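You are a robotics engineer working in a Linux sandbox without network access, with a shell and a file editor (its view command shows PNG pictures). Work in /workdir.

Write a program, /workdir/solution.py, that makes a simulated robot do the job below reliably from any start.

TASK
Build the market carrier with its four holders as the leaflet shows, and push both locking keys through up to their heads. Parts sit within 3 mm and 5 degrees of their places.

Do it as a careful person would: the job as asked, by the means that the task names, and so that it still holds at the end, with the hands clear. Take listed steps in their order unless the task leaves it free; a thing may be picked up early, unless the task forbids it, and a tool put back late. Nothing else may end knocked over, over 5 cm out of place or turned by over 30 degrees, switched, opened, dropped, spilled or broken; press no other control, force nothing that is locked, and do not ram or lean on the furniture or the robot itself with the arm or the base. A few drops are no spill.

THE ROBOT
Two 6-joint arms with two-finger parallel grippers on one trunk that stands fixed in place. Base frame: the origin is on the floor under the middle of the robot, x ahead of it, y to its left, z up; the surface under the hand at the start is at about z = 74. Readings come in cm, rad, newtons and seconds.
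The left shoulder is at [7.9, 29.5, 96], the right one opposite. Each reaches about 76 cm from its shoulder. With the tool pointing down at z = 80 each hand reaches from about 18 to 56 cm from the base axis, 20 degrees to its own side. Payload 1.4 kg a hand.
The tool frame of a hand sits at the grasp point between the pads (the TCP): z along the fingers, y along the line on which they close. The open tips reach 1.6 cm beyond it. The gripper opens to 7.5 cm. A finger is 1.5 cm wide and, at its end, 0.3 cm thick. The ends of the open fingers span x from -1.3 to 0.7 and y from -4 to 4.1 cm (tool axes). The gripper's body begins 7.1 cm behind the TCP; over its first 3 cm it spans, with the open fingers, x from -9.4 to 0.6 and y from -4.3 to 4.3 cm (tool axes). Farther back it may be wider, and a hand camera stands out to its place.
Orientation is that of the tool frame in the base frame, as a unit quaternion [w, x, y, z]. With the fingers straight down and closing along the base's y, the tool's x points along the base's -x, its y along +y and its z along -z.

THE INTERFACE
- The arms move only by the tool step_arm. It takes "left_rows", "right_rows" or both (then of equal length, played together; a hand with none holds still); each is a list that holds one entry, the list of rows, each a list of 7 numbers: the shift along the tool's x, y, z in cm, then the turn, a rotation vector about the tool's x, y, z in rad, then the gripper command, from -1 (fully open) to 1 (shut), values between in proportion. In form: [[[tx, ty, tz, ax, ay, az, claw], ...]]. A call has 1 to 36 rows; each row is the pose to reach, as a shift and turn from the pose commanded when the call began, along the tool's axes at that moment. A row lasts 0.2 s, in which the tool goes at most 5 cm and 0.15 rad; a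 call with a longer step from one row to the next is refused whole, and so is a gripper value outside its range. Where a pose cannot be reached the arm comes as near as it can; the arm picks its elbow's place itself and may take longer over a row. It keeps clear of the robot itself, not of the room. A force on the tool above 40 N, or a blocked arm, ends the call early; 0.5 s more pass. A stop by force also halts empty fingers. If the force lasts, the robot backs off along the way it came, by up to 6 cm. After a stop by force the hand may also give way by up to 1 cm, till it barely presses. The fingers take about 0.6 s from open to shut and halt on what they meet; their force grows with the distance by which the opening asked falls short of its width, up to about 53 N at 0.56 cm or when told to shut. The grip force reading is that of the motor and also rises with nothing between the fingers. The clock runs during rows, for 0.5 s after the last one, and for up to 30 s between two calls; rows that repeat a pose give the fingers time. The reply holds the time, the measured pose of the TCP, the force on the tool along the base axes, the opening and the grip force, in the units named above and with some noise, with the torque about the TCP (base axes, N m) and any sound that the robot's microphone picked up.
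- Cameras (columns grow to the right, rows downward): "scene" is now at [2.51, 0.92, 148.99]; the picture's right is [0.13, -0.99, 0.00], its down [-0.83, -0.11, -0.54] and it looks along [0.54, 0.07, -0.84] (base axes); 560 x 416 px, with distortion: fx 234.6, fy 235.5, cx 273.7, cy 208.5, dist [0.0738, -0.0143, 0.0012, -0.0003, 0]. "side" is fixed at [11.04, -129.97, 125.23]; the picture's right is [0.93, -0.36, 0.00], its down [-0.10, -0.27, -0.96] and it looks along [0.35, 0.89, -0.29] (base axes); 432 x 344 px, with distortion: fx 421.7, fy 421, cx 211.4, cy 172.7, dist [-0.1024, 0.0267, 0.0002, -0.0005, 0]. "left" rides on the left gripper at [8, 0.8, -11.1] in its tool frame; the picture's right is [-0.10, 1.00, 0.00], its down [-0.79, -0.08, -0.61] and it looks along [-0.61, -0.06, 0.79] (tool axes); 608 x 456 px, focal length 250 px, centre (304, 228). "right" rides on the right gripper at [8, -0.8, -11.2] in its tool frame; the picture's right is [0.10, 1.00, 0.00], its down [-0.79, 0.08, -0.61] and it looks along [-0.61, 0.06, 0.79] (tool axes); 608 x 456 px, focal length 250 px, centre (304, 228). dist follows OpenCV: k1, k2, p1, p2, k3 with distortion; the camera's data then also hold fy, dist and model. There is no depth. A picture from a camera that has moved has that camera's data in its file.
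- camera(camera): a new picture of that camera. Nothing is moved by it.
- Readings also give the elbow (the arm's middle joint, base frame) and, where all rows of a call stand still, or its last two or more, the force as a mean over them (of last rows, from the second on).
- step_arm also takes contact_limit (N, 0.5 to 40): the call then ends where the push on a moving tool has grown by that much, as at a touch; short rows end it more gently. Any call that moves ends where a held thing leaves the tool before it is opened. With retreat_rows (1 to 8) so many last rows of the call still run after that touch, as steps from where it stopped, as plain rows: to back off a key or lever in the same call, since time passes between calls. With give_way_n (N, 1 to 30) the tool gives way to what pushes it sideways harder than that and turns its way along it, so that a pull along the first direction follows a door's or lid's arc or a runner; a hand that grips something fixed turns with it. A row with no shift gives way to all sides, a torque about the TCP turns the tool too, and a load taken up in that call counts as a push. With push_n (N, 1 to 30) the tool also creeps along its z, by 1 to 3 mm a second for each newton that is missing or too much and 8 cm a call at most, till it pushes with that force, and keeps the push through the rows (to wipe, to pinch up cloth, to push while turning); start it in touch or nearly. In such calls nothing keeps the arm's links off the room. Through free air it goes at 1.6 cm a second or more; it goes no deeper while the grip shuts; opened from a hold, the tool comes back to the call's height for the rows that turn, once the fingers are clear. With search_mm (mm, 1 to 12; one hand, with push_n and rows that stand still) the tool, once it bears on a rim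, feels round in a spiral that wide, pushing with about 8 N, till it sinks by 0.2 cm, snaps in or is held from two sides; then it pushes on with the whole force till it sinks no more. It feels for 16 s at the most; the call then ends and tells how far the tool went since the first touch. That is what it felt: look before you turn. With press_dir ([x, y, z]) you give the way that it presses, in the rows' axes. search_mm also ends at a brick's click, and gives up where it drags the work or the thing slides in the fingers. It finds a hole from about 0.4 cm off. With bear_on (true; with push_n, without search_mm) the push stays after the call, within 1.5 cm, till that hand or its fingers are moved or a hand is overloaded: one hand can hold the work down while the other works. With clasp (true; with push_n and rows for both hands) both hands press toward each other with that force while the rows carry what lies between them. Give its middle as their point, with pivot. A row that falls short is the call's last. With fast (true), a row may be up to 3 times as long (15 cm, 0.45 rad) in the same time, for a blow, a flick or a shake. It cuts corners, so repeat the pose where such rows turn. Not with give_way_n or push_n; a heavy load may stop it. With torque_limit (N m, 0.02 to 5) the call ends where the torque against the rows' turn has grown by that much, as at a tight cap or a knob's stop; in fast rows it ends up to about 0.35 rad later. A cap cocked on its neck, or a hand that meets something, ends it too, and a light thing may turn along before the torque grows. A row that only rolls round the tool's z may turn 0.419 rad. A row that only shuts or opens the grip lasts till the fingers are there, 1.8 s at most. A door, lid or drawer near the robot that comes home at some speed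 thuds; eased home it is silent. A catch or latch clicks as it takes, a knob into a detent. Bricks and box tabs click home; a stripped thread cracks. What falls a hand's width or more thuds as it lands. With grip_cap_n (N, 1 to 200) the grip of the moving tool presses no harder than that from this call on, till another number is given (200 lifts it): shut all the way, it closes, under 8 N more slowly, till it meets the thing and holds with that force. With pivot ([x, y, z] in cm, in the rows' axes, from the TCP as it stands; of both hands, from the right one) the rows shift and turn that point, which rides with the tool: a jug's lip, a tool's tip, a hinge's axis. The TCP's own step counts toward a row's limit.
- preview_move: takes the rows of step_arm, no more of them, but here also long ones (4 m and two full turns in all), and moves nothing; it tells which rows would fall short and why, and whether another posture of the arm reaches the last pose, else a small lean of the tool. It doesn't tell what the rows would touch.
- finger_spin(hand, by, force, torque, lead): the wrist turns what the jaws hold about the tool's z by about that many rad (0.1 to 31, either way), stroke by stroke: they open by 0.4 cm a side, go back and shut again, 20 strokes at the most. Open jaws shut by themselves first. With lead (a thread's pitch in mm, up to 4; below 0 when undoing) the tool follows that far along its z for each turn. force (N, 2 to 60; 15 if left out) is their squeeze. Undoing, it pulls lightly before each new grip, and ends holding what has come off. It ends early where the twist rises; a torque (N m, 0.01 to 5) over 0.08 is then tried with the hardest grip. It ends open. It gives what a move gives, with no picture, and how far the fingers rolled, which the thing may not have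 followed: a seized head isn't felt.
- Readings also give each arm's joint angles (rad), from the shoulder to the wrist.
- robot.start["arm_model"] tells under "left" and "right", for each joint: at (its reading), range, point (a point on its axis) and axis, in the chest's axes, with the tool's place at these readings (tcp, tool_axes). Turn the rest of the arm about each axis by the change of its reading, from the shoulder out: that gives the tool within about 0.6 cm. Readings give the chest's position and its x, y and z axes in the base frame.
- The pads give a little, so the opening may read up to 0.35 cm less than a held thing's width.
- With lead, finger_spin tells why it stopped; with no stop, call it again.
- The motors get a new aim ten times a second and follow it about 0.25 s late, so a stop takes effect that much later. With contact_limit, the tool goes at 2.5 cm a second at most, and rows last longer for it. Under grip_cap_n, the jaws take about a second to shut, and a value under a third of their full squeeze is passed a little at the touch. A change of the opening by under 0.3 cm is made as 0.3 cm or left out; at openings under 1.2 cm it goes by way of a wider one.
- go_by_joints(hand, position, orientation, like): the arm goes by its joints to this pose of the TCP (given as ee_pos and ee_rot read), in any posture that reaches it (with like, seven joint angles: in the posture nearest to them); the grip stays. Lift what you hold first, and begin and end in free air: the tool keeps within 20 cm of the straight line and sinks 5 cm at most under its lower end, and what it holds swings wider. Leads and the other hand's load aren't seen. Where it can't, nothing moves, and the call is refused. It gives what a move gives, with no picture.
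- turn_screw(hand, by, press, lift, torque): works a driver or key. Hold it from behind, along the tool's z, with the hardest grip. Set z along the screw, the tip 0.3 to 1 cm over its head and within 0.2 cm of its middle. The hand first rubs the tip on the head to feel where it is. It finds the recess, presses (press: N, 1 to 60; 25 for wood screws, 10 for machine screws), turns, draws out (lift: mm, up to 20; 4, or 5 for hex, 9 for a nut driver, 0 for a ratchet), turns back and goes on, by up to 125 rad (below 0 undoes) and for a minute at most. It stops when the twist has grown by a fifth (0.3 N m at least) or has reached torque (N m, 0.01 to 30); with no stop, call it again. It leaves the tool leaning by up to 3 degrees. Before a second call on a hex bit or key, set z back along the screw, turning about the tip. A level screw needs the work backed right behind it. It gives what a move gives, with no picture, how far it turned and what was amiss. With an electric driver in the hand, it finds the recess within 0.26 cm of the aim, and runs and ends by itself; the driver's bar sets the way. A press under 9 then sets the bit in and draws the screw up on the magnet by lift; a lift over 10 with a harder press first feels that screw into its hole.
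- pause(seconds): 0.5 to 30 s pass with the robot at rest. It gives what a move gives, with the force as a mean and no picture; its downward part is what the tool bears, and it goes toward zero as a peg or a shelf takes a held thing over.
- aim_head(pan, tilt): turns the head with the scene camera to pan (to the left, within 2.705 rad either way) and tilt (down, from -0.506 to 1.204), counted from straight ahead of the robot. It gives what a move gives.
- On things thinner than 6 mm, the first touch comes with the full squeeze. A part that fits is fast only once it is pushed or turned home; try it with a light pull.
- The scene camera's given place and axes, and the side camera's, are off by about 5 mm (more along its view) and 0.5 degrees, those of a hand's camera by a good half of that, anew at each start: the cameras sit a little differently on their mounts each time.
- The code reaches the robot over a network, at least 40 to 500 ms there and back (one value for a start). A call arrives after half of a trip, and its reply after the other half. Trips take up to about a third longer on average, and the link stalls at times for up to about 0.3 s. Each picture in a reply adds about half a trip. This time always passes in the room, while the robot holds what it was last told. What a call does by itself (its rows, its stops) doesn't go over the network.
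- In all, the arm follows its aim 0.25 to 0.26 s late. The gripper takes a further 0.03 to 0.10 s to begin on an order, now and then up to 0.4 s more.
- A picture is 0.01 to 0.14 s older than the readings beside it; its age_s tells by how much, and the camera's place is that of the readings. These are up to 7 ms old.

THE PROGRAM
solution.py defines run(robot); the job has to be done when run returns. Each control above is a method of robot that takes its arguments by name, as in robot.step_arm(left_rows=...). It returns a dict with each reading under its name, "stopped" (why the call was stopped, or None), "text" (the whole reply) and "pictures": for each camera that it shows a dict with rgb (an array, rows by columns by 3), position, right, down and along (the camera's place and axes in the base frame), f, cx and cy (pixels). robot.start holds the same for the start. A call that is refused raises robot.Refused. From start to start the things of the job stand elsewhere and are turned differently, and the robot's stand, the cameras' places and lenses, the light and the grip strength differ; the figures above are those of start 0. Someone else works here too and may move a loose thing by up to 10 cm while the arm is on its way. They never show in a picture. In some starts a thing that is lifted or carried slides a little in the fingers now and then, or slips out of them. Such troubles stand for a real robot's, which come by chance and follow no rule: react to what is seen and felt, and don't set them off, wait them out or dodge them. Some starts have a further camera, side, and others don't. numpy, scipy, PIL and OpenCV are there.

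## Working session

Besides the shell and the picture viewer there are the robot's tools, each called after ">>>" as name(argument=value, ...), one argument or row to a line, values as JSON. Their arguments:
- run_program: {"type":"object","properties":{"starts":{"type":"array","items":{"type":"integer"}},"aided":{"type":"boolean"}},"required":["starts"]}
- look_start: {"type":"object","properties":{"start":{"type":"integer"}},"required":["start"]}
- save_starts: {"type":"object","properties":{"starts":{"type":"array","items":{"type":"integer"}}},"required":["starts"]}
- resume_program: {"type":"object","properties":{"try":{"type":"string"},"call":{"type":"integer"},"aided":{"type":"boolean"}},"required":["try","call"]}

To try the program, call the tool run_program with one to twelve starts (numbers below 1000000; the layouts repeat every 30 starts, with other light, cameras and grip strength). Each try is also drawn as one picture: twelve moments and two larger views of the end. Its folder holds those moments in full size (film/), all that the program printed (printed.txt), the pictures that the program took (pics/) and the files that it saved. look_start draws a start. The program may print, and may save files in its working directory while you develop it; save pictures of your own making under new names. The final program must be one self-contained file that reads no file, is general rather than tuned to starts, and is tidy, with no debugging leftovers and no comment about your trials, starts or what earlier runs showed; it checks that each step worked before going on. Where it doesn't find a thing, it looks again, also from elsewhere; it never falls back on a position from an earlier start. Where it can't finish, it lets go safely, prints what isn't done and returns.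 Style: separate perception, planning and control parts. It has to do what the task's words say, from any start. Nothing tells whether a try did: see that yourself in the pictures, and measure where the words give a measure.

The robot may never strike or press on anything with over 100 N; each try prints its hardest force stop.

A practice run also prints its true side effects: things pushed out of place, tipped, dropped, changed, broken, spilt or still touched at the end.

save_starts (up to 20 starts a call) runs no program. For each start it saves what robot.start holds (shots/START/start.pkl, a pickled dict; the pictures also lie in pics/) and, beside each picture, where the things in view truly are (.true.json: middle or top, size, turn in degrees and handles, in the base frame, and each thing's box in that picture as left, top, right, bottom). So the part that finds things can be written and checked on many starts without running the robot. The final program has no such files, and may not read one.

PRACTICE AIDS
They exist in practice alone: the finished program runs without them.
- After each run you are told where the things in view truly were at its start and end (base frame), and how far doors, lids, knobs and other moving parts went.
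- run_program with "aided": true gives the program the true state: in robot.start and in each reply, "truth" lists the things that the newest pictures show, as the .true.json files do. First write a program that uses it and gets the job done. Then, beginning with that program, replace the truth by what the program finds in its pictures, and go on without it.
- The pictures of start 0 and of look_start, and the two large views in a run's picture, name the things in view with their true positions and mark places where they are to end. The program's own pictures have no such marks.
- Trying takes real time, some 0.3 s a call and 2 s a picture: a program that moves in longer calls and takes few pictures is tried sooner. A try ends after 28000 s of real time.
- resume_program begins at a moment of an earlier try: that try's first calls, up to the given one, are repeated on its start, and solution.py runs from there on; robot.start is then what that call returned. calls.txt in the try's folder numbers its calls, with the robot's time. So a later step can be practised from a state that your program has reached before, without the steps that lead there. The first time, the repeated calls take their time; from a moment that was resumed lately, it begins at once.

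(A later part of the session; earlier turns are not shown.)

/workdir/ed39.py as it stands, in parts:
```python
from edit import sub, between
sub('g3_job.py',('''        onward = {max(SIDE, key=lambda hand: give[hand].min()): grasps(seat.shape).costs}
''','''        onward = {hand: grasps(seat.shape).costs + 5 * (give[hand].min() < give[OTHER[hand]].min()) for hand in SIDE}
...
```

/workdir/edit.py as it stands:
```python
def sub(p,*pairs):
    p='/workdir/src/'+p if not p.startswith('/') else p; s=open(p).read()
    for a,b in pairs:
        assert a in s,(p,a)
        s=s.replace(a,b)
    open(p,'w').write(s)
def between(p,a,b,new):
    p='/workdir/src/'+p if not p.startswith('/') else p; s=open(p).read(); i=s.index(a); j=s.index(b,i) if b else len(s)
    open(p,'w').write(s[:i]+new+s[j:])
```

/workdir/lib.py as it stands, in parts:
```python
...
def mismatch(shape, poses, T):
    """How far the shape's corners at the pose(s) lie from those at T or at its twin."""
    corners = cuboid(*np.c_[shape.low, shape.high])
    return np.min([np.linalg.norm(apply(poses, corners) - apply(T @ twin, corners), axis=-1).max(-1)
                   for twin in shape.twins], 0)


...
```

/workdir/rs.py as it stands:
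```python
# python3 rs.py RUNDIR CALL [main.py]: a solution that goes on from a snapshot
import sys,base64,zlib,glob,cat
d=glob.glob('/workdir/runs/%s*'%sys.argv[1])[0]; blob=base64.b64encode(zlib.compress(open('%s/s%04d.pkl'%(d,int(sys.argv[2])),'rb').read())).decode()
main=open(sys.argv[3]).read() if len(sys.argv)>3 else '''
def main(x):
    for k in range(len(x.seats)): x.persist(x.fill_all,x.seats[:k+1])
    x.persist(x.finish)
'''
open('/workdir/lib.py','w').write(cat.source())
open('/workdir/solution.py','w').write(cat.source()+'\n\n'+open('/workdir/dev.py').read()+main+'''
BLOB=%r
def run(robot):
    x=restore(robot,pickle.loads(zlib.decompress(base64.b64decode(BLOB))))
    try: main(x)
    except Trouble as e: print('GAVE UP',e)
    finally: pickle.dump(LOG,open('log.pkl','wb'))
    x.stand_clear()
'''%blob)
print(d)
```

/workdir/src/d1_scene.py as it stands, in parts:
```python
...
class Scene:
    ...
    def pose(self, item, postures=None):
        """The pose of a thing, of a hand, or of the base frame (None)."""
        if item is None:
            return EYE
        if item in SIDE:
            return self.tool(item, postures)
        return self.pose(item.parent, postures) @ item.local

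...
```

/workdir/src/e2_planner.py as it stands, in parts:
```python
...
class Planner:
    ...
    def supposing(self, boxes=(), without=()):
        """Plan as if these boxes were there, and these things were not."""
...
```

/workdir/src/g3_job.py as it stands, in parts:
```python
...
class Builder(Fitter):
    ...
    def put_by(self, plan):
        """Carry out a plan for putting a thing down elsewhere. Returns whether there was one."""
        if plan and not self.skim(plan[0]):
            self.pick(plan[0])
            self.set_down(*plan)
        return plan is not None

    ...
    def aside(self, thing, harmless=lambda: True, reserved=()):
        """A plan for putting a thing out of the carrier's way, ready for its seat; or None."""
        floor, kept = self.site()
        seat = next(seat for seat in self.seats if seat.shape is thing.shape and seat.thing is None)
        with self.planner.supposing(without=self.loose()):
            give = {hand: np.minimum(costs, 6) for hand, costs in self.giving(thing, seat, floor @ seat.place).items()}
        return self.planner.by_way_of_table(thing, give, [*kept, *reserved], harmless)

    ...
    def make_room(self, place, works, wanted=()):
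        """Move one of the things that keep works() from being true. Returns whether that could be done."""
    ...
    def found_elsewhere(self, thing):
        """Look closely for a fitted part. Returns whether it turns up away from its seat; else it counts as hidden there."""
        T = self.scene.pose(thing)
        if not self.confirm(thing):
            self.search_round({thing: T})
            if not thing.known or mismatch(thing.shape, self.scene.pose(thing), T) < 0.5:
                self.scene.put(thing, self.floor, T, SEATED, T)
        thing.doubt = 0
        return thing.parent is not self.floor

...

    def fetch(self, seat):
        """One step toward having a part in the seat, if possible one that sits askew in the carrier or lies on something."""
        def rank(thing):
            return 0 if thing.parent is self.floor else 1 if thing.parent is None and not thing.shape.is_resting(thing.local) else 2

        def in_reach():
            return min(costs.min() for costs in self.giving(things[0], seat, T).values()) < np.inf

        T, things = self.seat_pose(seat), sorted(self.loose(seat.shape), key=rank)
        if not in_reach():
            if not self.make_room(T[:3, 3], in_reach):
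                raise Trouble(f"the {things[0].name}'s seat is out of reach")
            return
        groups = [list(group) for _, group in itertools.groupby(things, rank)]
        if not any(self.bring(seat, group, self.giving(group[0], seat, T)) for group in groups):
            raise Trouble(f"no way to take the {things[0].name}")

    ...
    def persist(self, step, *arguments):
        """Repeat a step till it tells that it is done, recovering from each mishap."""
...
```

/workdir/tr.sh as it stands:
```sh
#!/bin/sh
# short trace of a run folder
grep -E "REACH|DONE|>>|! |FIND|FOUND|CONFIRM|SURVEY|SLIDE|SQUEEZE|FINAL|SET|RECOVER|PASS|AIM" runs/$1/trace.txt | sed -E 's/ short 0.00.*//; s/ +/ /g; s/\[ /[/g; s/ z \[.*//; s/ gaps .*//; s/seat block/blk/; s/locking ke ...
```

```bash
cd /workdir && python3 - <<'EOF'
from edit import sub
sub('g3_job.py',
('mismatch(thing.shape, self.scene.pose(thing), T) < 0.5','mismatch(thing.shape, self.scene.pose(thing), T) < 1'),
('''    def fetch(self, seat):''','''    def uncover(self, seat, works):
        """Take a later part out again that keeps works() from being true. Returns whether that could be done."""
        for later in self.seats[:self.seats.index(seat):-1]:
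            with self.planner.supposing(without=[later.thing]):
                in_way = later.thing is not None and works()
            if in_way:
                thing, later.thing = later.thing, None
                return self.put_by(self.aside(thing))
        return False

    def fetch(self, seat):'''),
('''            if not self.make_room(T[:3, 3], in_reach):
''','''            if not (self.make_room(T[:3, 3], in_reach) or self.uncover(seat, in_reach)):
'''))
EOF
python3 lint.py; cat src/e2_planner.py
```

```text
undefined set() set() unused set() long lines 0
# ======================================================================================
# Planning: where to look from, how to hold a part, and where to put it by
# ======================================================================================

PARKED = np.array([0, -0.6, 1.9, 0.7, np.pi / 2, 0])
TAKING_PLAY, LEAVING_PLAY, LIFT = 1.5, 0.9, 3.5
TWISTS = (0.0, -0.2, 0.2, -0.4, 0.4)
WORKPLACES = (45.0, 47.0), (48.0, 49.0), (49.5, 50.5)


@dataclasses.dataclass
class Hold:
    """How a hand takes a thing: the grasp on the thing's twin, the fingers' gap, and the shift that the hand comes from."""

    thing: Thing
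    hand: str
    twin: np.ndarray
    grasp: np.ndarray
    width: float
    gap: float
    cost: float
    coming: np.ndarray
    unseen: bool = False

    def tool(self, T):
        """The tool's pose for the thing at T."""
        return T @ self.twin @ self.grasp

    @property
    def chosen(self):
        """Marks this grasp among those of the thing."""
        return (grasps(self.thing.shape).poses == self.grasp).all((1, 2))


def opening(width, play):
    return float(np.clip(width + play, 1.3, FULL_GAP))


def stretch(q):
    """A cost that grows as the elbow straightens, where the hand is ever harder to place."""
    return 0.08 / (q[..., 2] - 0.24) ** 3


def twisted(tools, angle):
    """Tool poses turned about the plumb line through their pads."""
    pads = turn(2, np.zeros(tools.shape[:-2]), apply(tools, PAD_MIDDLE))
    return pads @ turn(2, angle) @ inverse(pads) @ tools


def shoved(shape, T, point, step, count, readiness):
    """Poses through which a part that lies at T goes when this point of it is taken so many steps; it turns with that readiness."""
    poses = [T]
    for k in range(count):
        lever = (point + k * step - apply(poses[-1], shape.middle)) * (1, 1, 0)
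        spin = readiness * np.cross(lever, step)[2] / (lever @ lever + shape.radius ** 2 / 4)
        poses.append(turn(2, spin, point + (k + 1) * step) @ shift(*-point - k * step) @ poses[-1])
    return np.array(poses)


def surroundings(middle):
    """The table with this middle, and the walls and the shelf that stand just beyond its edges."""
    (near, right), (far, left) = middle - TABLE_HALF, middle + TABLE_HALF
    return [span(near, far, right, left, 60, TABLE_TOP), span(-40, far + 20, left + 1, left + 20, 0, 200),
            span(far + 1, far + 20, right, left, 0, 200), span(middle[0] - 9, far, right - 30, right - 3, 0, 200)]


def moved_boxes(T, boxes):
    return [(T @ box, half) for box, half in boxes]


def timed(space, path, short=0.0):
    """Postures along the path till so short of its end, one to a row: slow at the ends, at corners and where it is tight."""
    q = np.vstack([path[0]] + [between(a, b, 0.5)[1:] for a, b in zip(path, path[1:])])
    q = q[:max(2, np.flatnonzero(travel(q, q[-1]) >= short).max(initial=0) + 1)]
    along = np.r_[0, np.cumsum(travel(q[:-1], q[1:]))]
    speed = np.interp(along, along[::4], np.clip(0.7 + 1.2 * space.gaps(q[::4]), 1.0, 5.0))
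    for corner in path:
        speed[travel(q, corner).argmin()] = 1.5
    speed[[0, -1]] = 1.0
    speed = np.sqrt((speed ** 2 + 2.0 * np.abs(along[:, None] - along)).min(1))
    time = np.r_[0, np.cumsum(np.diff(along) / speed[1:])]
    rows = np.linspace(0, time[-1], int(time[-1]) + 2)[1:]
    return np.transpose([np.interp(rows, time, column) for column in q.T])


class Planner:
    def __init__(self, scene, lenses):
        self.scene, self.lenses, self.rng = scene, lenses, np.random.default_rng(2)
        self.room = [span(14, 110, -70, 70, 60, TABLE_TOP), span(0, 110, 48, 70, 0, 200), span(35, 110, -70, -49, 0, 200)]
        self.unexplored = [span(14, 110, -70, 70, 60, 100.5)]
        self.supposed, self.ignored = [], []
        self.shunned = {hand: [] for hand in SIDE}

    @contextlib.contextmanager
    def supposing(self, boxes=(), without=()):
        """Plan as if these boxes were there, and these things were not."""
        before = self.supposed, self.ignored
        self.supposed, self.ignored = [*before[0], *boxes], [*before[1], *without]
        try:
            yield
        finally:
            self.supposed, self.ignored = before

    def boxes(self, without=()):
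        """The room, and the things that aren't in a hand or left out."""
        things = [t for t in self.scene.known() if t not in (*without, *self.ignored) and t.parent not in SIDE]
        return self.room + self.unexplored + self.supposed + [
            box for thing in things for box in moved_boxes(self.scene.pose(thing), thing.shape.boxes)]

    def space(self, hand, gap, without=(), other_q=None):
        """The room for one arm and its load, with the other arm as it stands or at other_q."""
        other = OTHER[hand]
        links = self.scene.arms[other].links(self.scene.postures[other][0] if other_q is None else other_q)
        robot = TRUNK + [box for link, boxes in zip(links, LIMB_BOXES) for box in moved_boxes(link, boxes)]
        load, beside = self.scene.held(hand), self.scene.held(other)
        if beside is not None and beside not in without:
            robot += moved_boxes(links[3] @ beside.local, beside.shape.boxes)
        spheres = load and np.c_[apply(load.local, load.shape.spheres[:, :3]), load.shape.spheres[:, 3]]
        return Space(self.scene.arms[hand], self.boxes(without), robot, gap, spheres)

    def viewpoints(self, hand, target, side, distance, scatter, strictness=4.0, around=0.0):
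        """Clear postures whose camera sees the target and so far around it from about that side, the best first."""
        count, model = 1500, self.scene.arms[hand]
        sides = unit(unit(side) + scatter * self.rng.normal(size=(count, 3)))
        distances = distance * self.rng.uniform(0.85, 1.3, count)
        rays = unit(self.rng.uniform((-0.45, -0.55, 1), (0.45, -0.25 + around / 60, 1), (count, 3)))
        aiming = unit(rays - sides) * np.pi
        cameras = (from_vector(np.c_[target + sides * distances[:, None], aiming])
                   @ from_vector(np.c_[0 * rays, rays * self.rng.uniform(-np.pi, np.pi, (count, 1))]))
        q = model.solve(cameras @ inverse(model.seat()))
        margins = limit_margin(q)
        costs = strictness * (1 - sides @ unit(side)) + distances / distance - np.minimum(margins, 0.4)
        patch = np.array(list(itertools.product((-1, -0.4, 0.4, 1), (-1, -0.4, 0.4, 1), (0, 0.8))))
        x, y, deep = np.moveaxis(apply(inverse(cameras), target + around * patch), -1, 0)
        costs -= 3 * ((np.abs(x) < 1.15 * deep) & (np.abs(y) < 0.87 * deep) & (y < 1.1 * np.abs(x) - 0.12 * deep)).mean(1)
        chosen = np.flatnonzero(margins > 0.12)
        chosen = chosen[np.argsort(costs[chosen])[:300]]
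        if not len(chosen):
            return q[:0]
        gaps = self.space(hand, self.scene.postures[hand][2]).gaps(q[chosen], 2.5)
        costs = costs[chosen] - 0.3 * gaps + travel(q[chosen], self.scene.postures[hand][0]) / 300
        return q[chosen[np.argsort(costs)[gaps[np.argsort(costs)] > 1.5]]]

    def rate(self, hand, thing, poses, play, wanted=None, twist=0.0):
        """The cost of each grasp for taking the thing through these poses, with the fingers opened by play at the first."""
        options = grasps(thing.shape)
        costs = np.full(len(options.costs), np.inf)
        if wanted is not None and not wanted.any():
            return costs
        tools = twisted(np.array(poses)[:, None] @ options.poses, twist)
        tools[:, [] if wanted is None else ~wanted] = np.nan
        q = self.scene.arms[hand].solve(tools)
        margins = limit_margin(q).min(0)
        usable = margins > 0.08
        for width in np.unique(options.widths[usable]):
            chosen = np.flatnonzero(usable & (options.widths == width))
            gaps = self.space(hand, opening(width, play), [thing], PARKED).gaps(q[0, chosen], 1.5, False)
            shut = self.space(hand, width, [thing], PARKED)
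            for row in q[1:]:
                gaps[gaps > 0.12] = np.minimum(gaps[gaps > 0.12], shut.gaps(row[chosen[gaps > 0.12]], 1.5, False))
            chosen, gaps = chosen[gaps > 0.12], gaps[gaps > 0.12]
            costs[chosen] = 0.15 / gaps + 0.12 / margins[chosen] + stretch(q[:, chosen]).max(0)
        return costs + 2 * self.failures(hand, tools).max(0)

    def failures(self, hand, tools):
        """How often the hand has failed at about each of these poses."""
        return sum((np.abs((tools - T) / (0.3, 0.3, 0.3, 3.5)).max((-2, -1)) < 1 for T in self.shunned[hand]), np.zeros(tools.shape[:-2]))

    def retreat(self, hand, thing, T, grasp, gap, twist=0.0, other_q=PARKED):
        """A straight shift that takes the open hand clear of the thing at T, or None."""
        tool, model = T @ grasp, self.scene.arms[hand]
        space, spheres = self.space(hand, gap, [thing], other_q), hand_spheres(gap)
        own = Obstacles(moved_boxes(T, thing.shape.boxes))
        back, up = -tool[:3, 2], unit(UP - tool[:3, 1] * tool[2, 1])
        tool = twisted(tool, twist)
        for direction in (back, unit(back + up), up):
            shifts = turn(2, np.zeros(20), np.outer(np.arange(1, 21) * 0.5, direction))
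            around = space.gaps(model.solve(shifts @ tool), 1.5, False)
            free = np.flatnonzero(np.minimum(own.gaps(shifts @ tool, spheres), around + 0.3) > 1.0)
            if len(free) and around[:free[0]].min(initial=1) > 0.1:
                passing = apply(inverse(T) @ shifts[:free[0] + 1] @ tool, spheres[:, :3])
                if all((thing.shape.distance(points) - spheres[:, 3]).min() > 0.05 for points in passing):
                    return shifts[free[0]]
        return None

    def taking(self, hand, thing, T, wanted=None, twists=TWISTS[:1]):
        """Costs of the grasps (columns) for lifting the thing from T, for each twist and twin (rows).

        With a twist the fingers come askew, and turn the thing into line as they shut.
        """
        return np.array([10 * abs(twist) + self.rate(hand, thing, [T @ twin, shift(z=LIFT) @ T @ twin],
                                                     TAKING_PLAY + 6 * abs(twist), wanted, twist)
                         for twist in twists for twin in thing.shape.twins])

    def any_taking(self, thing, askew=True):
        """Costs {hand: table} for lifting the thing from where it is, askew only if there is no other way; or None."""
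        for twists in (TWISTS[:1], TWISTS)[:1 + askew]:
            costs = {hand: self.taking(hand, thing, self.scene.pose(thing), None, twists) + grasps(thing.shape).costs for hand in SIDE}
            if self.hold(thing, costs, []):
                return costs
        return None

    def giving(self, hand, thing, seat, T):
        """Costs of the grasps for fitting the thing into the seat at T."""
        options = grasps(thing.shape)
        costs = options.costs + self.rate(hand, thing, [T @ seat.last, T @ seat.mouth, T @ seat.approach], LEAVING_PLAY)
        starts = T @ np.array([way[0].pose for way in seat.ways()])[:, None] @ options.poses[costs < np.inf]
        barred = (limit_margin(self.scene.arms[hand].solve(starts)) < 0.08).mean(0)
        costs[costs < np.inf] += np.where(barred < 1, barred, np.inf)
        return costs

    def hold(self, thing, costs, goals):
        """The cheapest of the grasps {hand: costs} that the hand can come to and go from, or None."""
        options, T = grasps(thing.shape), self.scene.pose(thing)
        ranked = sorted((cost, hand, *index) for hand, table in costs.items()
                        for index, cost in np.ndenumerate(table) if cost < np.inf)
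        for cost, hand, row, i in ranked[:25]:
            twist, twin = list(itertools.product(TWISTS, thing.shape.twins))[row]
            grasp, width = options.poses[i], options.widths[i]
            gap = opening(width, TAKING_PLAY + 6 * abs(twist))
            coming = self.retreat(hand, thing, T @ twin, grasp, gap, twist)
            if coming is not None and self.failures(hand, T @ twin @ grasp) < 3 and all(
                    self.retreat(hand, thing, goal, grasp, opening(width, LEAVING_PLAY)) is not None for goal in goals):
                twin = inverse(T) @ twisted(T @ twin @ grasp, twist) @ inverse(grasp)
                return Hold(thing, hand, twin, grasp, width, gap, cost, coming)
        return None

    def direct(self, thing, T, give):
        """A hold that takes the thing from where it is to T by one of the given grasps, or None."""
        here = self.scene.pose(thing)
        return self.hold(thing, {hand: costs + self.taking(hand, thing, here, costs < np.inf)
                                 for hand, costs in give.items()}, [T])

    def can_take(self, thing, askew=True):
        return self.any_taking(thing, askew) is not None

    def spots(self, thing, rests):
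        """Poses at which the thing could rest on the table, well clear of all else; many lie square to the robot."""
        count, shape = 8000, thing.shape
        places = np.c_[self.rng.uniform((23, -50), (58, 50), (count, 2)), np.full(count, TABLE_TOP)]
        headings = self.rng.integers(4, size=count) * np.pi / 2 + self.rng.normal(size=count) * self.rng.choice((0.05, 1), count)
        poses = turn(2, headings, places) @ self.rng.choice([rest @ twin for rest in rests for twin in shape.twins], count)
        table, half = self.room[0]
        corners = (apply(poses, cuboid(*np.c_[shape.low, shape.high])) - table[:3, 3])[..., :2]
        poses[:, :2, 3] += np.maximum(1 - half[:2] - corners.min(1), 0) + np.minimum(half[:2] - 1 - corners.max(1), 0)
        gaps = Obstacles(self.boxes([thing])[1:]).gaps(poses, shape.spheres, 3.0)
        return poses[np.argsort(-gaps, kind="stable")[:(gaps > 1.3).sum()]]

    def leaving(self, hand, thing, spot, wanted):
        """Costs of the wanted grasps for putting the thing down at the spot."""
        return self.rate(hand, thing, [spot, shift(z=LIFT) @ spot], LEAVING_PLAY, wanted)

    def by_way_of_table(self, thing, give, reserved=(), harmless=lambda: True, rests=None):
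        """A hold, and a spot from which one of the given grasps can take the thing on; or None.

        The spot lies outside the reserved boxes, and harmless() is true with the thing there.
        """
        take, found = self.any_taking(thing), []
        if take is None:
            return None
        with self.supposing(reserved):
            spots = np.vstack([self.spots(thing, rests or thing.shape.stable)[:800] for _ in range(5)])
        for tried, spot in enumerate(spots):
            if sum(ready for _, ready, *_ in found) >= 8 or len(found) >= (60 if tried < 800 else 2):
                break
            costs = {hand: table + self.leaving(hand, thing, spot, table.min(0) < np.inf) for hand, table in take.items()}
            if min(table.min() for table in costs.values()) == np.inf:
                continue
            with self.supposing(reserved):
< truncated lines 271-272 >
...e[0][2, 2] - spot[2, 2]) ** 2
            hold = self.hold(thing, costs, [spot]) if onward < np.inf else None
            with self.supposing(moved_boxes(spot, thing.shape.boxes), [thing]):
                if hold and harmless():
                    found.append((hold.cost + 1.5 * onward, onward < 5, hold, spot))
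        return min(found, key=lambda item: item[0])[2:] if found else None

    def righting(self, thing):
        """A hold and a spot that turn a fallen thing toward upright, or else lay it ready for that; or None."""
        rests = [rest for rest in thing.shape.stable if rest[2, 2] > self.scene.pose(thing)[2, 2] + 0.5]
        spots, costs = self.spots(thing, rests)[:150] if rests else [], grasps(thing.shape).costs
        if not len(spots):
            return None
        give = {hand: costs + np.min([self.leaving(hand, thing, spot, None) for spot in spots], 0) for hand in SIDE}
        return self.by_way_of_table(thing, dict.fromkeys(SIDE, costs), rests=rests) or self.by_way_of_table(thing, give)

    def nearer(self, hold):
        """A spot in a clear line from a far holder at which the hand can take it by a wall, or None."""
        thing, hand, options, found = hold.thing, hold.hand, grasps(hold.thing.shape), [(np.inf, None)]
        others, here = Obstacles(self.boxes([thing])[1:]), thing.shape.at_rest(self.scene.pose(thing) @ hold.twin)
        for x, y in itertools.product((-6, -9, -12, -15), (-8, -4, 0, 4, 8)):
            track = np.array([shift(k * x, k * y) @ here for k in np.linspace(1, 0, 8)])
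            gaps, gap = others.gaps(track, thing.shape.spheres), opening(hold.width, LEAVING_PLAY)
            if gaps.min() > min(gaps[-1], 1.3) - 0.3 and self.retreat(hand, thing, track[0], hold.grasp, gap) is not None:
                onward = (self.taking(hand, thing, track[0], options.widths < 1) + options.costs).min()
                found.append((self.rate(hand, thing, track, LEAVING_PLAY, hold.chosen).min() + onward + np.hypot(x, y) / 20, track[0]))
        return min(found, key=lambda item: item[0])[1]

    def meetings(self, thing, first, take, give):
        """Yields (cost, first, pose, i, j): at the pose the first hand can hold the thing by grasp i, and the other by j."""
        options = grasps(thing.shape)
        pairs = take[:, None] + give
        for j in np.flatnonzero(give < np.inf):
            gaps = Obstacles(LIMB_BOXES[3]).gaps(inverse(options.poses) @ options.poses[j], hand_spheres(FULL_GAP), 6.0)
            pairs[:, j] += np.where(gaps > 1.5, 6 / np.maximum(gaps, 1), np.inf)
        for _ in range(500 if pairs.min() < np.inf else 0):
            T = pose(Rotation.from_quat(self.rng.normal(size=4)).as_matrix(), self.rng.uniform((33, -12, 90), (50, 12, 112)))
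            T = T @ shift(*-thing.shape.middle)
            costs = pairs + self.rate(first, thing, [T], TAKING_PLAY, pairs.min(1) < np.inf)[:, None]
            costs += self.rate(OTHER[first], thing, [T], TAKING_PLAY, costs.min(0) < np.inf)
            if costs.min() < np.inf:
                yield costs.min(), first, T, *np.unravel_index(costs.argmin(), costs.shape)

    def by_way_of_air(self, thing, goal, give):
        """A hold, and a pose at which the other hand takes the thing over with a hold that suits the goal; or None."""
        take, options = self.any_taking(thing), grasps(thing.shape)
        meetings = [m for hand in take or () for m in self.meetings(thing, hand, take[hand].min(0), give[OTHER[hand]])]
        for cost, first, T, i, j in sorted(meetings, key=lambda meeting: meeting[0])[:60]:
            chosen = {first: i, OTHER[first]: j}
            q = {hand: self.scene.arms[hand].solve(T @ options.poses[k]) for hand, k in chosen.items()}
            gaps = {hand: opening(options.widths[k], 2 * TAKING_PLAY) for hand, k in chosen.items()}
            if (Obstacles(self.boxes([thing]) + TRUNK).gaps(T[None], thing.shape.spheres)[0] < 3
                    or min(self.space(hand, gaps[hand], [thing], q[OTHER[hand]]).gaps(q[hand])[0] for hand in SIDE) < 1):
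                continue
            leaving, coming = (self.retreat(hand, thing, T, options.poses[k], gaps[hand], 0.0, q[OTHER[hand]])
                               for hand, k in chosen.items())
            hold = self.hold(thing, {first: np.where(np.arange(len(options.costs)) == i, take[first], np.inf)}, [])
            last = self.retreat(OTHER[first], thing, goal, options.poses[j], opening(options.widths[j], LEAVING_PLAY))
            if all(found is not None for found in (leaving, coming, hold, last)):
                return hold, T, Hold(thing, OTHER[first], EYE, options.poses[j], options.widths[j], gaps[OTHER[first]], cost, coming)
        return None

    def beside(self, space, thing):
        """Poses of the shut hand in this space with its fingertips close to a lying thing."""
        shape, T, rng = thing.shape, self.scene.pose(thing), self.rng
        points = rng.uniform(shape.low - 1.5, shape.high + 1.5, (20000, 3))
        points = apply(T, points[np.abs(shape.distance(points) - 1) < 0.5])
        headings = np.arctan2(points[:, 1] - 30 * space.model.side, points[:, 0] - 6) + rng.uniform(-0.6, 0.6, len(points))
        tools = (turn(2, headings, points) @ turn(1, np.pi - rng.uniform(0, 1.1, len(points)))
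                 @ turn(2, rng.uniform(-1.7, 1.7, len(points))) @ shift(*-PAD_MIDDLE))
        tools[:, 2, 3] += np.maximum(TABLE_TOP + 0.55 - apply(tools, FINGER[:, :3])[..., 2].min(1), 0)
        tools = tools[limit_margin(space.model.solve(tools)) > 0.1]
        tools = tools[space.gaps(space.model.solve(tools), 1.5) > 0.2]
        return tools[np.abs(finger_gaps(shape, inverse(T) @ tools, 0)[0] - 0.6) < 0.3] if len(tools) else tools

    def facing(self, thing, tools, step):
        """Those of the tools beside a thing that meet it squarely with this step, and too low to tip it."""
        shape, T = thing.shape, self.scene.pose(thing)
        corners, aside = apply(T, shape.corners), 0.3 * np.cross(step, UP)
        ways = 0 * step, 0.4 * step + aside, 0.4 * step - aside, 0.4 * step + 0.1 * UP, 0.4 * step + 0.6 * UP
        gaps = np.array([finger_gaps(shape, inverse(T) @ shift(*way) @ tools, 0)[0] for way in ways])
        low = apply(tools, PAD_MIDDLE)[:, 2] - corners[:, 2].min() < max(3.5, 0.45 * np.ptp(corners @ step))
        barely, well = (low & (gaps[1:end].max(0) < gaps[0] - 0.2) for end in (4, 5))
        return tools[well if well.sum() >= 10 else barely]

    def shoves(self, hand, thing):
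        """Yields (hold, way, ends): a hold beside a lying thing, a way to shove it along, and poses at which it may end."""
        shape, T, space = thing.shape, self.scene.pose(thing), self.space(hand, 0, [thing], PARKED)
        others = Obstacles(self.boxes([t for t in self.scene.known() if thing in (t, t.parent)])[1:])
        close = self.beside(space, thing)
        steps = [apply(turn(2, back + askew), unit(axis * (1, 1, 0)))
                 for axis in T[:3, :3].T if abs(axis[2]) < 0.72 for back in (0, np.pi) for askew in (-0.35, 0, 0.35)]
        for step in steps if len(close) else ():
            tools = self.facing(thing, close, step)[:40]
            q = space.model.solve(np.array([shift(*k * step) @ tools for k in range(15)]))
            rooms = np.minimum.accumulate([space.gaps(row, 1.5) for row in q])
            for i in np.argsort((rooms < 0.2).sum(0), kind="stable")[:8]:
                tool, coming = tools[i], self.retreat(hand, thing, T, inverse(T) @ tools[i], 0)
                for count in (2, 4, 7, 10, 13) if coming is not None else ():
                    poses = np.array([shoved(shape, T, apply(tool, PAD_MIDDLE) + step, step, count, k) for k in (1, 0.6)])
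                    room = min(rooms[count + 1, i], space.gaps(space.model.solve(coming @ shift(*count * step) @ tool))[0])
                    gaps = others.gaps(poses[0], shape.spheres)
                    if room < 0.2 or gaps.min() < min(gaps[0], 0.8) - 0.6 or not self.over_table(apply(poses[:, -1], shape.middle)):
                        break
                    cost = 0.3 / room + 0.12 / limit_margin(q[:count + 2, i]).min() + stretch(q[:count + 2, i]).max()
                    flat = np.array([shape.at_rest(end) for end in poses[:, -1]])
                    ends = np.where(others.gaps(flat, shape.spheres)[:, None, None] > -0.5, flat, poses[:, -1])
                    yield Hold(thing, hand, EYE, inverse(T) @ tool, 0, 0, cost, coming), (count + 0.5) * step, ends

    def hindrance(self, thing, moved, T):
        """How hard the thing would be to take with the moved one at T. Where there is no way, how hemmed in and far off it is."""
        now, moved.local = moved.local, T
        cost = min(self.taking(hand, thing, thing.local).min() for hand in SIDE)
        points = apply(thing.local, thing.shape.spheres[:, :3])
        gaps = Obstacles(self.boxes([thing])[1:] + TRUNK).gaps(turn(2, np.zeros(len(points)), points), np.zeros((1, 4)))
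        moved.local = now
        far = np.abs(np.hypot(points[:, 0] - 6, np.abs(points[:, 1]) - 30) - 35)
        return min(cost, 8) - gaps.mean() / 2 + np.maximum(far - 12, 0).mean() / 5

    def over_table(self, points):
        table, half = self.room[0]
        return (np.abs(points - table[:3, 3]) < half - 4)[..., :2].all()

    def resting_place(self, hold):
        """A spot at which the hand can put down what it holds, if possible so that it can be taken again."""
        thing, hand, slid, found = hold.thing, hold.hand, inverse(hold.grasp @ hold.thing.local), []
        for rests in (thing.shape.stable, thing.shape.rests):
            for spot in self.spots(thing, rests)[:600]:
                cost, gap = self.leaving(hand, thing, spot @ slid, hold.chosen).min(), opening(hold.width, LEAVING_PLAY)
                if cost < np.inf and self.retreat(hand, thing, spot @ slid, hold.grasp, gap) is not None:
                    found.append((cost + 2 * (spot[2, 2] < 0.9), spot))
                if len(found) >= 12:
                    break
            if found:
                return min(found, key=lambda item: item[0])[1]
        raise Trouble(f"there is no place to put the {thing.name} down")

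    def landing(self, thing):
        """About where a thing that has left a hand comes down."""
        fall = np.array([shift(z=-depth) for depth in np.arange(0, 60, 0.5)]) @ self.scene.pose(thing)
        return fall[(Obstacles(self.boxes([thing])).gaps(fall, thing.shape.spheres) < 0).argmax()]

    def track(self, floor, goal):
        """Boxes that the floor passes through when it slides to the goal."""
        return [box for T in blend(self.scene.pose(floor), goal, np.linspace(0, 1, 5)) for box in moved_boxes(T, FLOOR.boxes)]

    def touched_by(self, boxes, things, margin):
        obstacles = Obstacles(boxes)
        return [t for t in things if obstacles.gaps(self.scene.pose(t)[None], t.shape.spheres)[0] < margin]

    def workplaces(self, floor):
        """Poses of the floor at which the arms reach all of its seats: the best, and some that leave more room before it."""
        here, others = self.scene.pose(floor), [t for t in self.scene.known() if t.parent is None and t is not floor]

        def cost(goal):
            in_way = self.touched_by(self.track(floor, goal), others, 1.5)
            return sum(100 if t.shape is RACK else 1 for t in in_way) + 0.3 * (goal[0, 3] + abs(goal[1, 3]) / 3)

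        for nearest, farthest in WORKPLACES:
            if here[0, 3] > farthest + 1:
                yield min((shift(x - here[0, 3], y) @ here for x in np.linspace(nearest, farthest, 3)
                           for y in np.arange(-2, 3) * 0.15 * (here[0, 3] - x)), key=cost)

    def squeeze(self, key, T, gap):
        """A hold on a started key and its tenon, as on a key that is home at T, with the fingers open by this gap."""
        tools, ranked = over_shaft(-0.275, SQUEEZE_WIDTH), []
        spaces = {hand: self.space(hand, gap, [key], PARKED) for hand in SIDE}
        for hand in SIDE:
            space = spaces[hand]
            q = space.model.solve(T @ tools)
            gaps = space.gaps(q, 1.5)
            ranked += [(0.15 / gaps[i] + 0.12 / limit_margin(q[i]) + 0.5 * abs(tools[i, 1, 2]), hand, i)
                       for i in np.flatnonzero((gaps > 0.12) & (limit_margin(q) > 0.08))]
        for cost, hand, i in sorted(ranked):
            for direction in (UP, -(T @ tools[i])[:3, 2]):
                way = np.array([shift(*direction * far) @ T @ tools[i] for far in (1, 2, 3)])
                if spaces[hand].gaps(spaces[hand].model.solve(way), 1.5).min() > 0.12:
                    return Hold(key, hand, inverse(self.scene.pose(key)) @ T, tools[i], SQUEEZE_WIDTH, gap, cost, shift(*direction * 3))
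        raise Trouble(f"no way to squeeze the {key.name} home")

    def ranked_ways(self, hold, seat, T):
        """The ways into the seat at T that are in reach, the roomiest first."""
        space, rated = self.space(hold.hand, hold.width, [hold.thing], PARKED), []
        for way in seat.ways():
            q = space.model.solve(T @ np.array([stop.pose for stop in way]) @ inverse(hold.thing.local))
            room, margin = space.gaps(q, 1.0, False).min(), limit_margin(q).min()
            if margin > 0.04 and room > -0.5:
                rated.append((min(room, 5 * margin), way))
        if not rated:
            raise Trouble(f"the {hold.thing.name}'s seat is out of reach")
        return [way for _, way in sorted(rated, key=lambda item: -item[0])]

    def lookouts(self, hold, T, others):
        """Postures from which the free hand sees the held thing at T well and from another side, the best first.

        They also leave room for holding it at the other poses.
        """
        scene, thing, hand = self.scene, hold.thing, OTHER[hold.hand]
        working = scene.arms[hold.hand].solve(T @ inverse(thing.local))
        target = apply(T, thing.shape.middle * (1, 1, 0.6))
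        other_side = unit(apply(T @ inverse(thing.local), scene.arms[hold.hand].seat()[:3, 3]) - target)
        for distance in (19 + 0.5 * thing.shape.radius, 34):
            views = self.viewpoints(hand, target, (-0.5, 0.6 * SIDE[hand], 0.7), distance, 0.55, 0.0)
            for q in (working, *scene.arms[hold.hand].solve(np.array(others) @ inverse(thing.local))):
                views = views[self.space(hand, 0, [], q).gaps(views) > 3.0]
            if len(views):
                break
        merits = []
        for q in views[:25]:
            picture = self.lenses[hand]
            picture.postures = {hand: (q, 0.0, 0.0), hold.hand: (working, 0.0, hold.width)}
            screens = scene.screens(picture)
            seen = [len(scene.sight(picture, t, screens)) for t in (thing, scene.things[0])]
            side = unit(scene.camera(picture)[:3, 3] - target)
            merits.append(seen[0] * min(seen[1] + 20, 120) * np.linalg.norm(np.cross(side, other_side)))
        return views[np.argsort(merits)[::-1]]
```

```bash
cd /workdir && python3 rs.py 044_start116 346
```

```text
/workdir/runs/044_start116
```

>>> resume_program(
  try="044_start116",
  call=346,
  aided=true,
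)

```text
start 116: the program ran to its end; ended at 1827 s after 707 calls; force stops 0; side effects: none; picture: runs/045_start116/film.png
truly, at the start (base frame, cm): carrier floor middle [45.9, 2.9, 74.9], turned -94.0 degrees; long divider middle [42.4, -18.3, 77.4], turned -3.0 degrees; long divider middle [42.1, -22.5, 77.4], turned -3.0 degrees; long divider middle [41.9, -26.7, 77.4], turned -3.0 degrees; cross divider middle [41.6, -30.8, 77.0], turned -3.0 degrees; carrier upright middle [59.8, -30.8, 85.3], turned -93.0 degrees; locking key middle [24.4, 1.7, 74.9], turned -103.0 degrees; carrier upright middle [59.2, -21.7, 85.3], turned -28.0 degrees; locking key middle [25.1, -11.4, 74.9], turned 14.0 degrees; handle bar middle [30.6, 6.5, 74.8], turned -90.0 degrees; stall card middle [27.2, -23.7, 77.9], turned -93.0 degrees; seat block middle [33.3, 30.7, 75.6], turned -94.0 degrees; market holder middle [34.7, 52.5, 81.9], turned -51.0 degrees; seat block middle [25.5, 40.9, 75.6], turned 32.0 degrees; market holder middle [41.8, 31.5, 81.9], turned 2.0 degrees; seat block middle [54.9, 41.3, 75.6], turned 171.0 degrees
truly, at the end (base frame, cm): carrier floor middle [45.9, 2.9, 74.9], turned -94.0 degrees; long divider middle [55.3, 2.2, 77.4], turned 86.0 degrees; long divider middle [46.0, 2.9, 77.4], turned 86.0 degrees; long divider middle [36.6, 3.6, 77.4], turned 86.0 degrees; cross divider middle [45.9, 2.9, 77.8], turned -5.0 degrees; carrier upright middle [46.8, 14.7, 85.8], turned -94.0 degrees; locking key middle [45.0, -8.5, 96.2], turned -94.0 degrees; carrier upright middle [45.0, -8.8, 85.8], turned 86.0 degrees; locking key middle [46.8, 14.4, 96.1], turned 86.0 degrees; handle bar middle [45.9, 3.0, 94.4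], turned -94.0 degrees; stall card middle [45.9, 3.1, 96.7], turned -94.0 degrees; seat block middle [40.5, -2.2, 76.4], turned -94.0 degrees; market holder middle [51.2, 8.1, 83.7], turned 176.0 degrees; seat block middle [51.3, 8.1, 76.4], turned 86.0 degrees; market holder middle [50.3, -2.8, 83.7], turned -4.0 degrees; seat block middle [50.5, -3.0, 76.4], turned 86.0 degrees
Mishap: a seat block has left its seat
```

```bash
cd /workdir && ./tr.sh 045_start116 120 | cut -c1-170 | head -70; python3 rs.py 044_start116 575
```

```text
#348 long [42.9 -26.9 79.2] right c0.71 w0.8 [1.6 0. 3.7] ok1
 CONFIRM? blk [51.1 7.7 75.4] up [0.01 -0.04 1. ]
 CONFIRMED False
 CONFIRM? blk [51.4 15.1 77.3] up [0. -0.01 -1. ]
 CONFIRMED True [51.2, 15.2, 77.4] -89.0 180 [75.8, 79.0]
>> Mishap: a blk has left its seat
RECOVER #415
#417 holder [55.2 20.8 87.5] left c0.50 w0.7 [4.2 0. 13.2] SET [32.7 47.3 74. ] up1
#444 blk [51.4 15.8 77.4] left c3.28 w4.4 [0. 0. 1.9] SET [27.1 35.7 76.6] up0
#471 blk [27. 37.2 77.3] left c0.86 w4.4 [0. 0. 2.1] SET [25.9 26.8 76.6] up0
#497 blk [25.8 24.1 78.9] left c3.91 w4.4 [1.5 0. 2.4] SET [23.6 14.4 74. ] up1
#522 blk [23.7 14.4 77.3] left c3.18 w4.4 [0. 0. 2.4] ok1
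#555 cross [38.5 -30.8 78.6] right c1.08 w0.7 [2.6 0. 3. ] ok1
#598 holder [41.7 35.7 87.6] left c0.67 w0.7 [4.2 -0.7 13.2]
 AIM #626 left [52. 2. 93.] ok1
#648 holder [49.1 48.5 87.6] left c0.61 w0.7 [4.2 -0.7 13.2] ok1
#683 holder [30.4 44.5 87.6] left c0.55 w0.7 [0. 3.5 13.2] ok1
#718 holder [65.5 44.9 87.6] left c0.95 w0.7 [4.2 -0.7 13.2] ok1
#756 upright [59.1 -31.1 94. ] right c1.39 w1.4 [0. 0. 20.]
 AIM #776 right [45. 17. 99.]
 AIM #783 right [44. 18. 97.] ok1
#798 upright [58.7 -21.6 86.2] right c0.86 w4.6 [0. 0. 12.] ok1
#836 handle bar [30.7 10.5 76.2] left c3.58 w3.4 [4. 0. 1.3] ok1
#879 key [23.6 -11.2 76.6] left c1.36 w1.9 [-1. 0. 2.2] ok97.1]
SQUEEZE short 2.44
#917 key [46.2 12.4 98. ] left c0.64 w3.4 [-0.3 0. 2.2] ok0.05
#935 key [24.7 2.6 75.8] right c1.93 w1.6 [-1.4 0. 1.4] ok97.1]
SQUEEZE short 2.51
#971 key [44.7 -6.9 97.8] right c0.64 w3.4 [-0.3 0. 2. ] ok0.05
#989 stall card [27.2 -24.6 78.6] right c1.36 w0.2 [0. 0. 2.8] ok1
 AIM #1034 left [39. 5. 103.]
FINAL ['key'] upr[0.0 -0.0 -0.0|0.0 0.3 -0.0] upr[0.0 0.0 -0.0|-0.1 0.0 0.0] bar[1.6 -0.5 0.3|-0.4 -0.0 0.2] key[0.9 -0.
FINAL [] upr[0.0 -0.0 -0.0|0.1 0.3 0.0] upr[0.0 0.0 -0.0|-0.1 0.0 0.0] bar[0.4 -0.4 0.4|-0.3 -0.0 0.1] key[0.6 -1.6 0.2|

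/workdir/runs/044_start116
```

View /workdir/runs/045_start116/film.png

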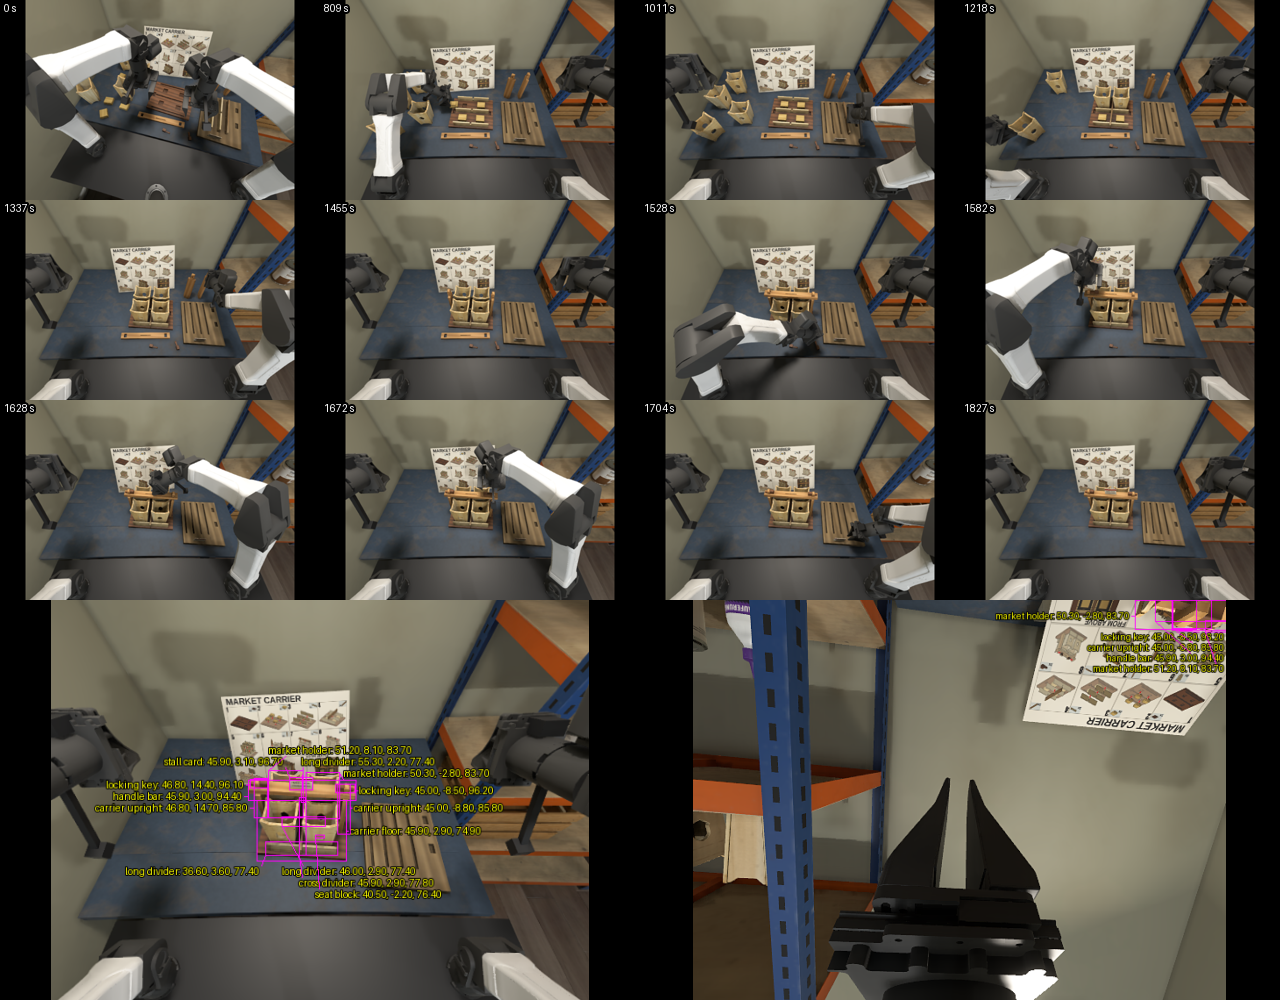

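```bash
cd /workdir && cat > m_doubt.py <<'EOF'

def main(x):
    for s in x.seats[:4]: s.thing.doubt=3
    for k in range(11,len(x.seats)): x.persist(x.fill_all,x.seats[:k+1])
    x.persist(x.finish)
EOF
python3 rs.py 044_start116 575 m_doubt.py
```

```text
/workdir/runs/044_start116
```

>>> resume_program(
  try="044_start116",
  call=575,
  aided=true,
)

```text
start 116: the program ran to its end; ended at 1551 s after 344 calls; force stops 0; side effects: none; picture: runs/046_start116/film.png
truly, at the start (base frame, cm): carrier floor middle [45.9, 2.9, 74.9], turned -94.0 degrees; long divider middle [42.4, -18.3, 77.4], turned -3.0 degrees; long divider middle [42.1, -22.5, 77.4], turned -3.0 degrees; long divider middle [41.9, -26.7, 77.4], turned -3.0 degrees; cross divider middle [41.6, -30.8, 77.0], turned -3.0 degrees; carrier upright middle [59.8, -30.8, 85.3], turned -93.0 degrees; locking key middle [24.4, 1.7, 74.9], turned -103.0 degrees; carrier upright middle [59.2, -21.7, 85.3], turned -28.0 degrees; locking key middle [25.1, -11.4, 74.9], turned 14.0 degrees; handle bar middle [30.6, 6.5, 74.8], turned -90.0 degrees; stall card middle [27.2, -23.7, 77.9], turned -93.0 degrees; seat block middle [33.3, 30.7, 75.6], turned -94.0 degrees; market holder middle [34.7, 52.5, 81.9], turned -51.0 degrees; seat block middle [25.5, 40.9, 75.6], turned 32.0 degrees; market holder middle [41.8, 31.5, 81.9], turned 2.0 degrees; seat block middle [54.9, 41.3, 75.6], turned 171.0 degrees
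truly, at the end (base frame, cm): carrier floor middle [45.9, 2.9, 74.9], turned -94.0 degrees; long divider middle [55.3, 2.2, 77.4], turned 86.0 degrees; long divider middle [46.0, 2.9, 77.4], turned 86.0 degrees; long divider middle [36.6, 3.7, 77.4], turned 86.0 degrees; cross divider middle [46.0, 2.9, 77.8], turned -5.0 degrees; carrier upright middle [46.8, 14.7, 85.8], turned -94.0 degrees; locking key middle [45.0, -8.5, 96.2], turned -94.0 degrees; carrier upright middle [45.0, -8.8, 85.8], turned 86.0 degrees; locking key middle [46.8, 14.4, 96.1], turned 86.0 degrees; handle bar middle [45.9, 3.0, 94.4], turned -94.0 degrees; stall card middle [45.9, 3.0, 96.7], turned -94.0 degrees; seat block middle [40.5, -2.2, 76.4], turned -94.0 degrees; market holder middle [40.5, -2.2, 83.7], turned 176.0 degrees; seat block middle [51.7, 15.5, 77.4], turned -91.0 degrees; market holder middle [50.3, -3.0, 83.7], turned -5.0 degrees; seat block middle [50.5, -3.0, 76.4], turned 85.0 degrees
Mishap: a holder stands askew
```

```bash
cd /workdir && head -75 runs/046_start116/trace.txt | cut -c1-150
```

```text
  CONFIRM? seat block [50.7 -3.2 76.4] up [0. 0. 1.]
    o1r  fl 62/69 #580
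    o2r  fl 59/71 !blo #582
    o3r  fl 155/171 #584
    o4r  fl 167/189 #586
  CONFIRMED True [50.5, -3.0, 76.4] 85.0 0 [74.8, 78.0]
  CONFIRM? seat block [51.5  8.  76.4] up [ 0.01 -0.    1.  ]
    o5l  fl 56/66 #589
    o6l  fl 137/167 #591
    o7l  fl 49/58 #593
    o8l  fl 21/27 #595
  CONFIRMED True
>> Mishap: a holder stands askew
RECOVER #595
    o9s  fl 60/76 #597
REACH #597 t1009 holder [51.7 12.3 89.5] left c0.71 w0.7 [ 4.2  0.  13.2] z [ 0.5 -0.1 -0.9]
    o10s 57/82 fl 61/76 #598
    o11l 181/228 fl 14/19 #600
    o12s 56/82 fl 61/76 #601
    o13l 165/208 fl 26/38 #603
    o14s 46/70 fl 59/76 #604
    at [0.6 -0.4 -0.1|-0.1 0.0 0.0]
    o15l 146/184 fl 17/28 #609
    held [-1.0 0.0 0.1|-0.3 0.1 -0.4] gap 0.7
  INSERT [ 5.6 -5.   1.8] z [ 0.5 -0.1 -0.9]
    o16l 160/197 fl 15/29 #611 [1.8 0.3 32.6|1.1 -0.1 0.0]  
    o17s 29/43 fl 61/77 #612 [1.9 0.3 32.7|1.1 -0.2 0.0]  
    o18l 183/223 fl 14/23 #614 [6.7 -6.5 61.1|-0.0 -0.2 -0.0]  
    o19s 48/64 fl 66/79 #615 [6.7 -6.4 61.1|-0.0 -0.2 -0.1]  
    o20l 185/222 fl 15/23 #617 [6.8 -5.9 61.0|0.0 -0.2 -0.1]  
    o21r 66/94 fl 14/19 #618 [6.9 -5.4 60.9|0.2 -0.3 -0.1]  
   try 1
    o22l 147/184 fl 19/31 #620 [0.3 0.4 27.5|-0.2 -0.3 0.2]  
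    o23r 54/79 fl 10/15 #621 [0.4 0.3 27.3|-0.2 -0.2 0.3]  
    start #621 [0.4 0.3 27.3|-0.2 -0.2 0.3]  
    o24l 158/195 fl 27/45 #623 [0.8 2.1 -0.8|0.7 0.0 -0.3]  
    o25r 63/97 fl 18/26 #624 [0.9 3.0 -0.6|0.7 -0.0 -0.3]  
    worked True #624 [0.9 3.0 -0.6|0.7 -0.0 -0.3]  F[-2.  0.  5.]
    o26l 172/214 fl 30/47 #628 [0.3 0.5 -0.6|-0.3 0.1 -0.2]  
    o27r 73/115 fl 20/27 #629 [0.4 0.8 -0.5|-0.4 0.1 -0.1]  
  DONE holder tries 1 short 0.00
REACH #629 t1051 upright [ 59.1 -31.   93.8] right c1.71 w1.4 [ 0.  0. 20.] z [ 1.  -0.1  0. ]
    o28s 54/58 fl 64/78 #632
    o29r 54/56 fl - #634
    o30s 34/38 fl 62/77 #635
    o31r 58/61 fl - #637
    o32s 31/38 fl 63/77 #638
    at [-0.6 0.9 -0.4|-0.5 -0.2 0.1]
    o33r 57/61 fl - #644
    held [-0.2 -0.1 0.3|-0.2 0.2 -0.3] gap 1.36
  INSERT [11.8  0.   0.6] z [ 1.  -0.1 -0. ]
    o34r 54/58 fl - #646 [17.6 -44.6 148.7|-3.7 -7.8 0.1]  
    o35s - fl 18/23 #647 [17.6 -44.6 148.7|-3.7 -7.8 0.1]  
    o36r 56/59 fl - #649 [16.3 -0.9 24.8|0.2 0.1 0.0]  
    o37s - fl - #650 [16.4 -0.8 24.7|0.2 0.1 0.0]  
    o38r 55/59 fl - #652 [16.2 -0.9 24.7|0.1 0.2 -0.0]  
    o39l 105/130 fl 106/140 #653 [15.9 0.7 24.5|0.5 0.2 -0.1]  
   try 1
  AIM #655 right [47. 18. 99.]
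    o40r 54/58 fl - #656 [4.8 1.9 25.8|4.3 6.4 0.0]  
    o41l 101/124 fl 107/140 #657 [4.5 2.5 25.8|4.5 6.5 -0.0]  
    start #662 [0.4 2.7 22.4|4.2 7.3 -0.4]  
    o42r 56/60 fl - #664 [16.2 -6.4 21.3|-2.0 -4.0 -0.3]  
    o43l 102/134 fl 107/140 #665 [15.7 -6.0 21.7|-1.7 -4.0 -0.3]  
    worked False #665 [15.7 -6.0 21.7|-1.7 -4.0 -0.3]  F[4. 5. 3.]
    start #665 [15.7 -6.0 21.7|-1.7 -4.0 -0.3]  
    o44r 52/56 fl - #668 [1.1 -1.4 -0.2|-0.8 -0.0 0.4]  
    o45l 101/122 fl 84/118 #669 [0.7 -0.4 -0.2|-0.5 0.1 0.4]  
    worked True #669 [0.7 -0.4 -0.2|-0.5 0.1 0.4]  F[-2. -5.  7.]
    o46r 70/75 fl - #673 [0.0 -0.0 -0.0|0.1 0.1 0.1]  
    o47l 136/163 fl 88/124 #674 [0.0 -0.0 0.0|0.0 0.1 0.0]  
  DONE upright tries 1 short 0.00 [46.8, 14.7, 85.8] -94.0 0 [74.5, 97.2]
REACH #674 t1130 upright [ 58.6 -21.6  83.2] right c0.92 w4.6 [0. 0. 9.] z [ 0.8 -0.4 -0.5]
    o48s 52/60 fl 61/74 #677
    o49r 119/129 fl - #679
```

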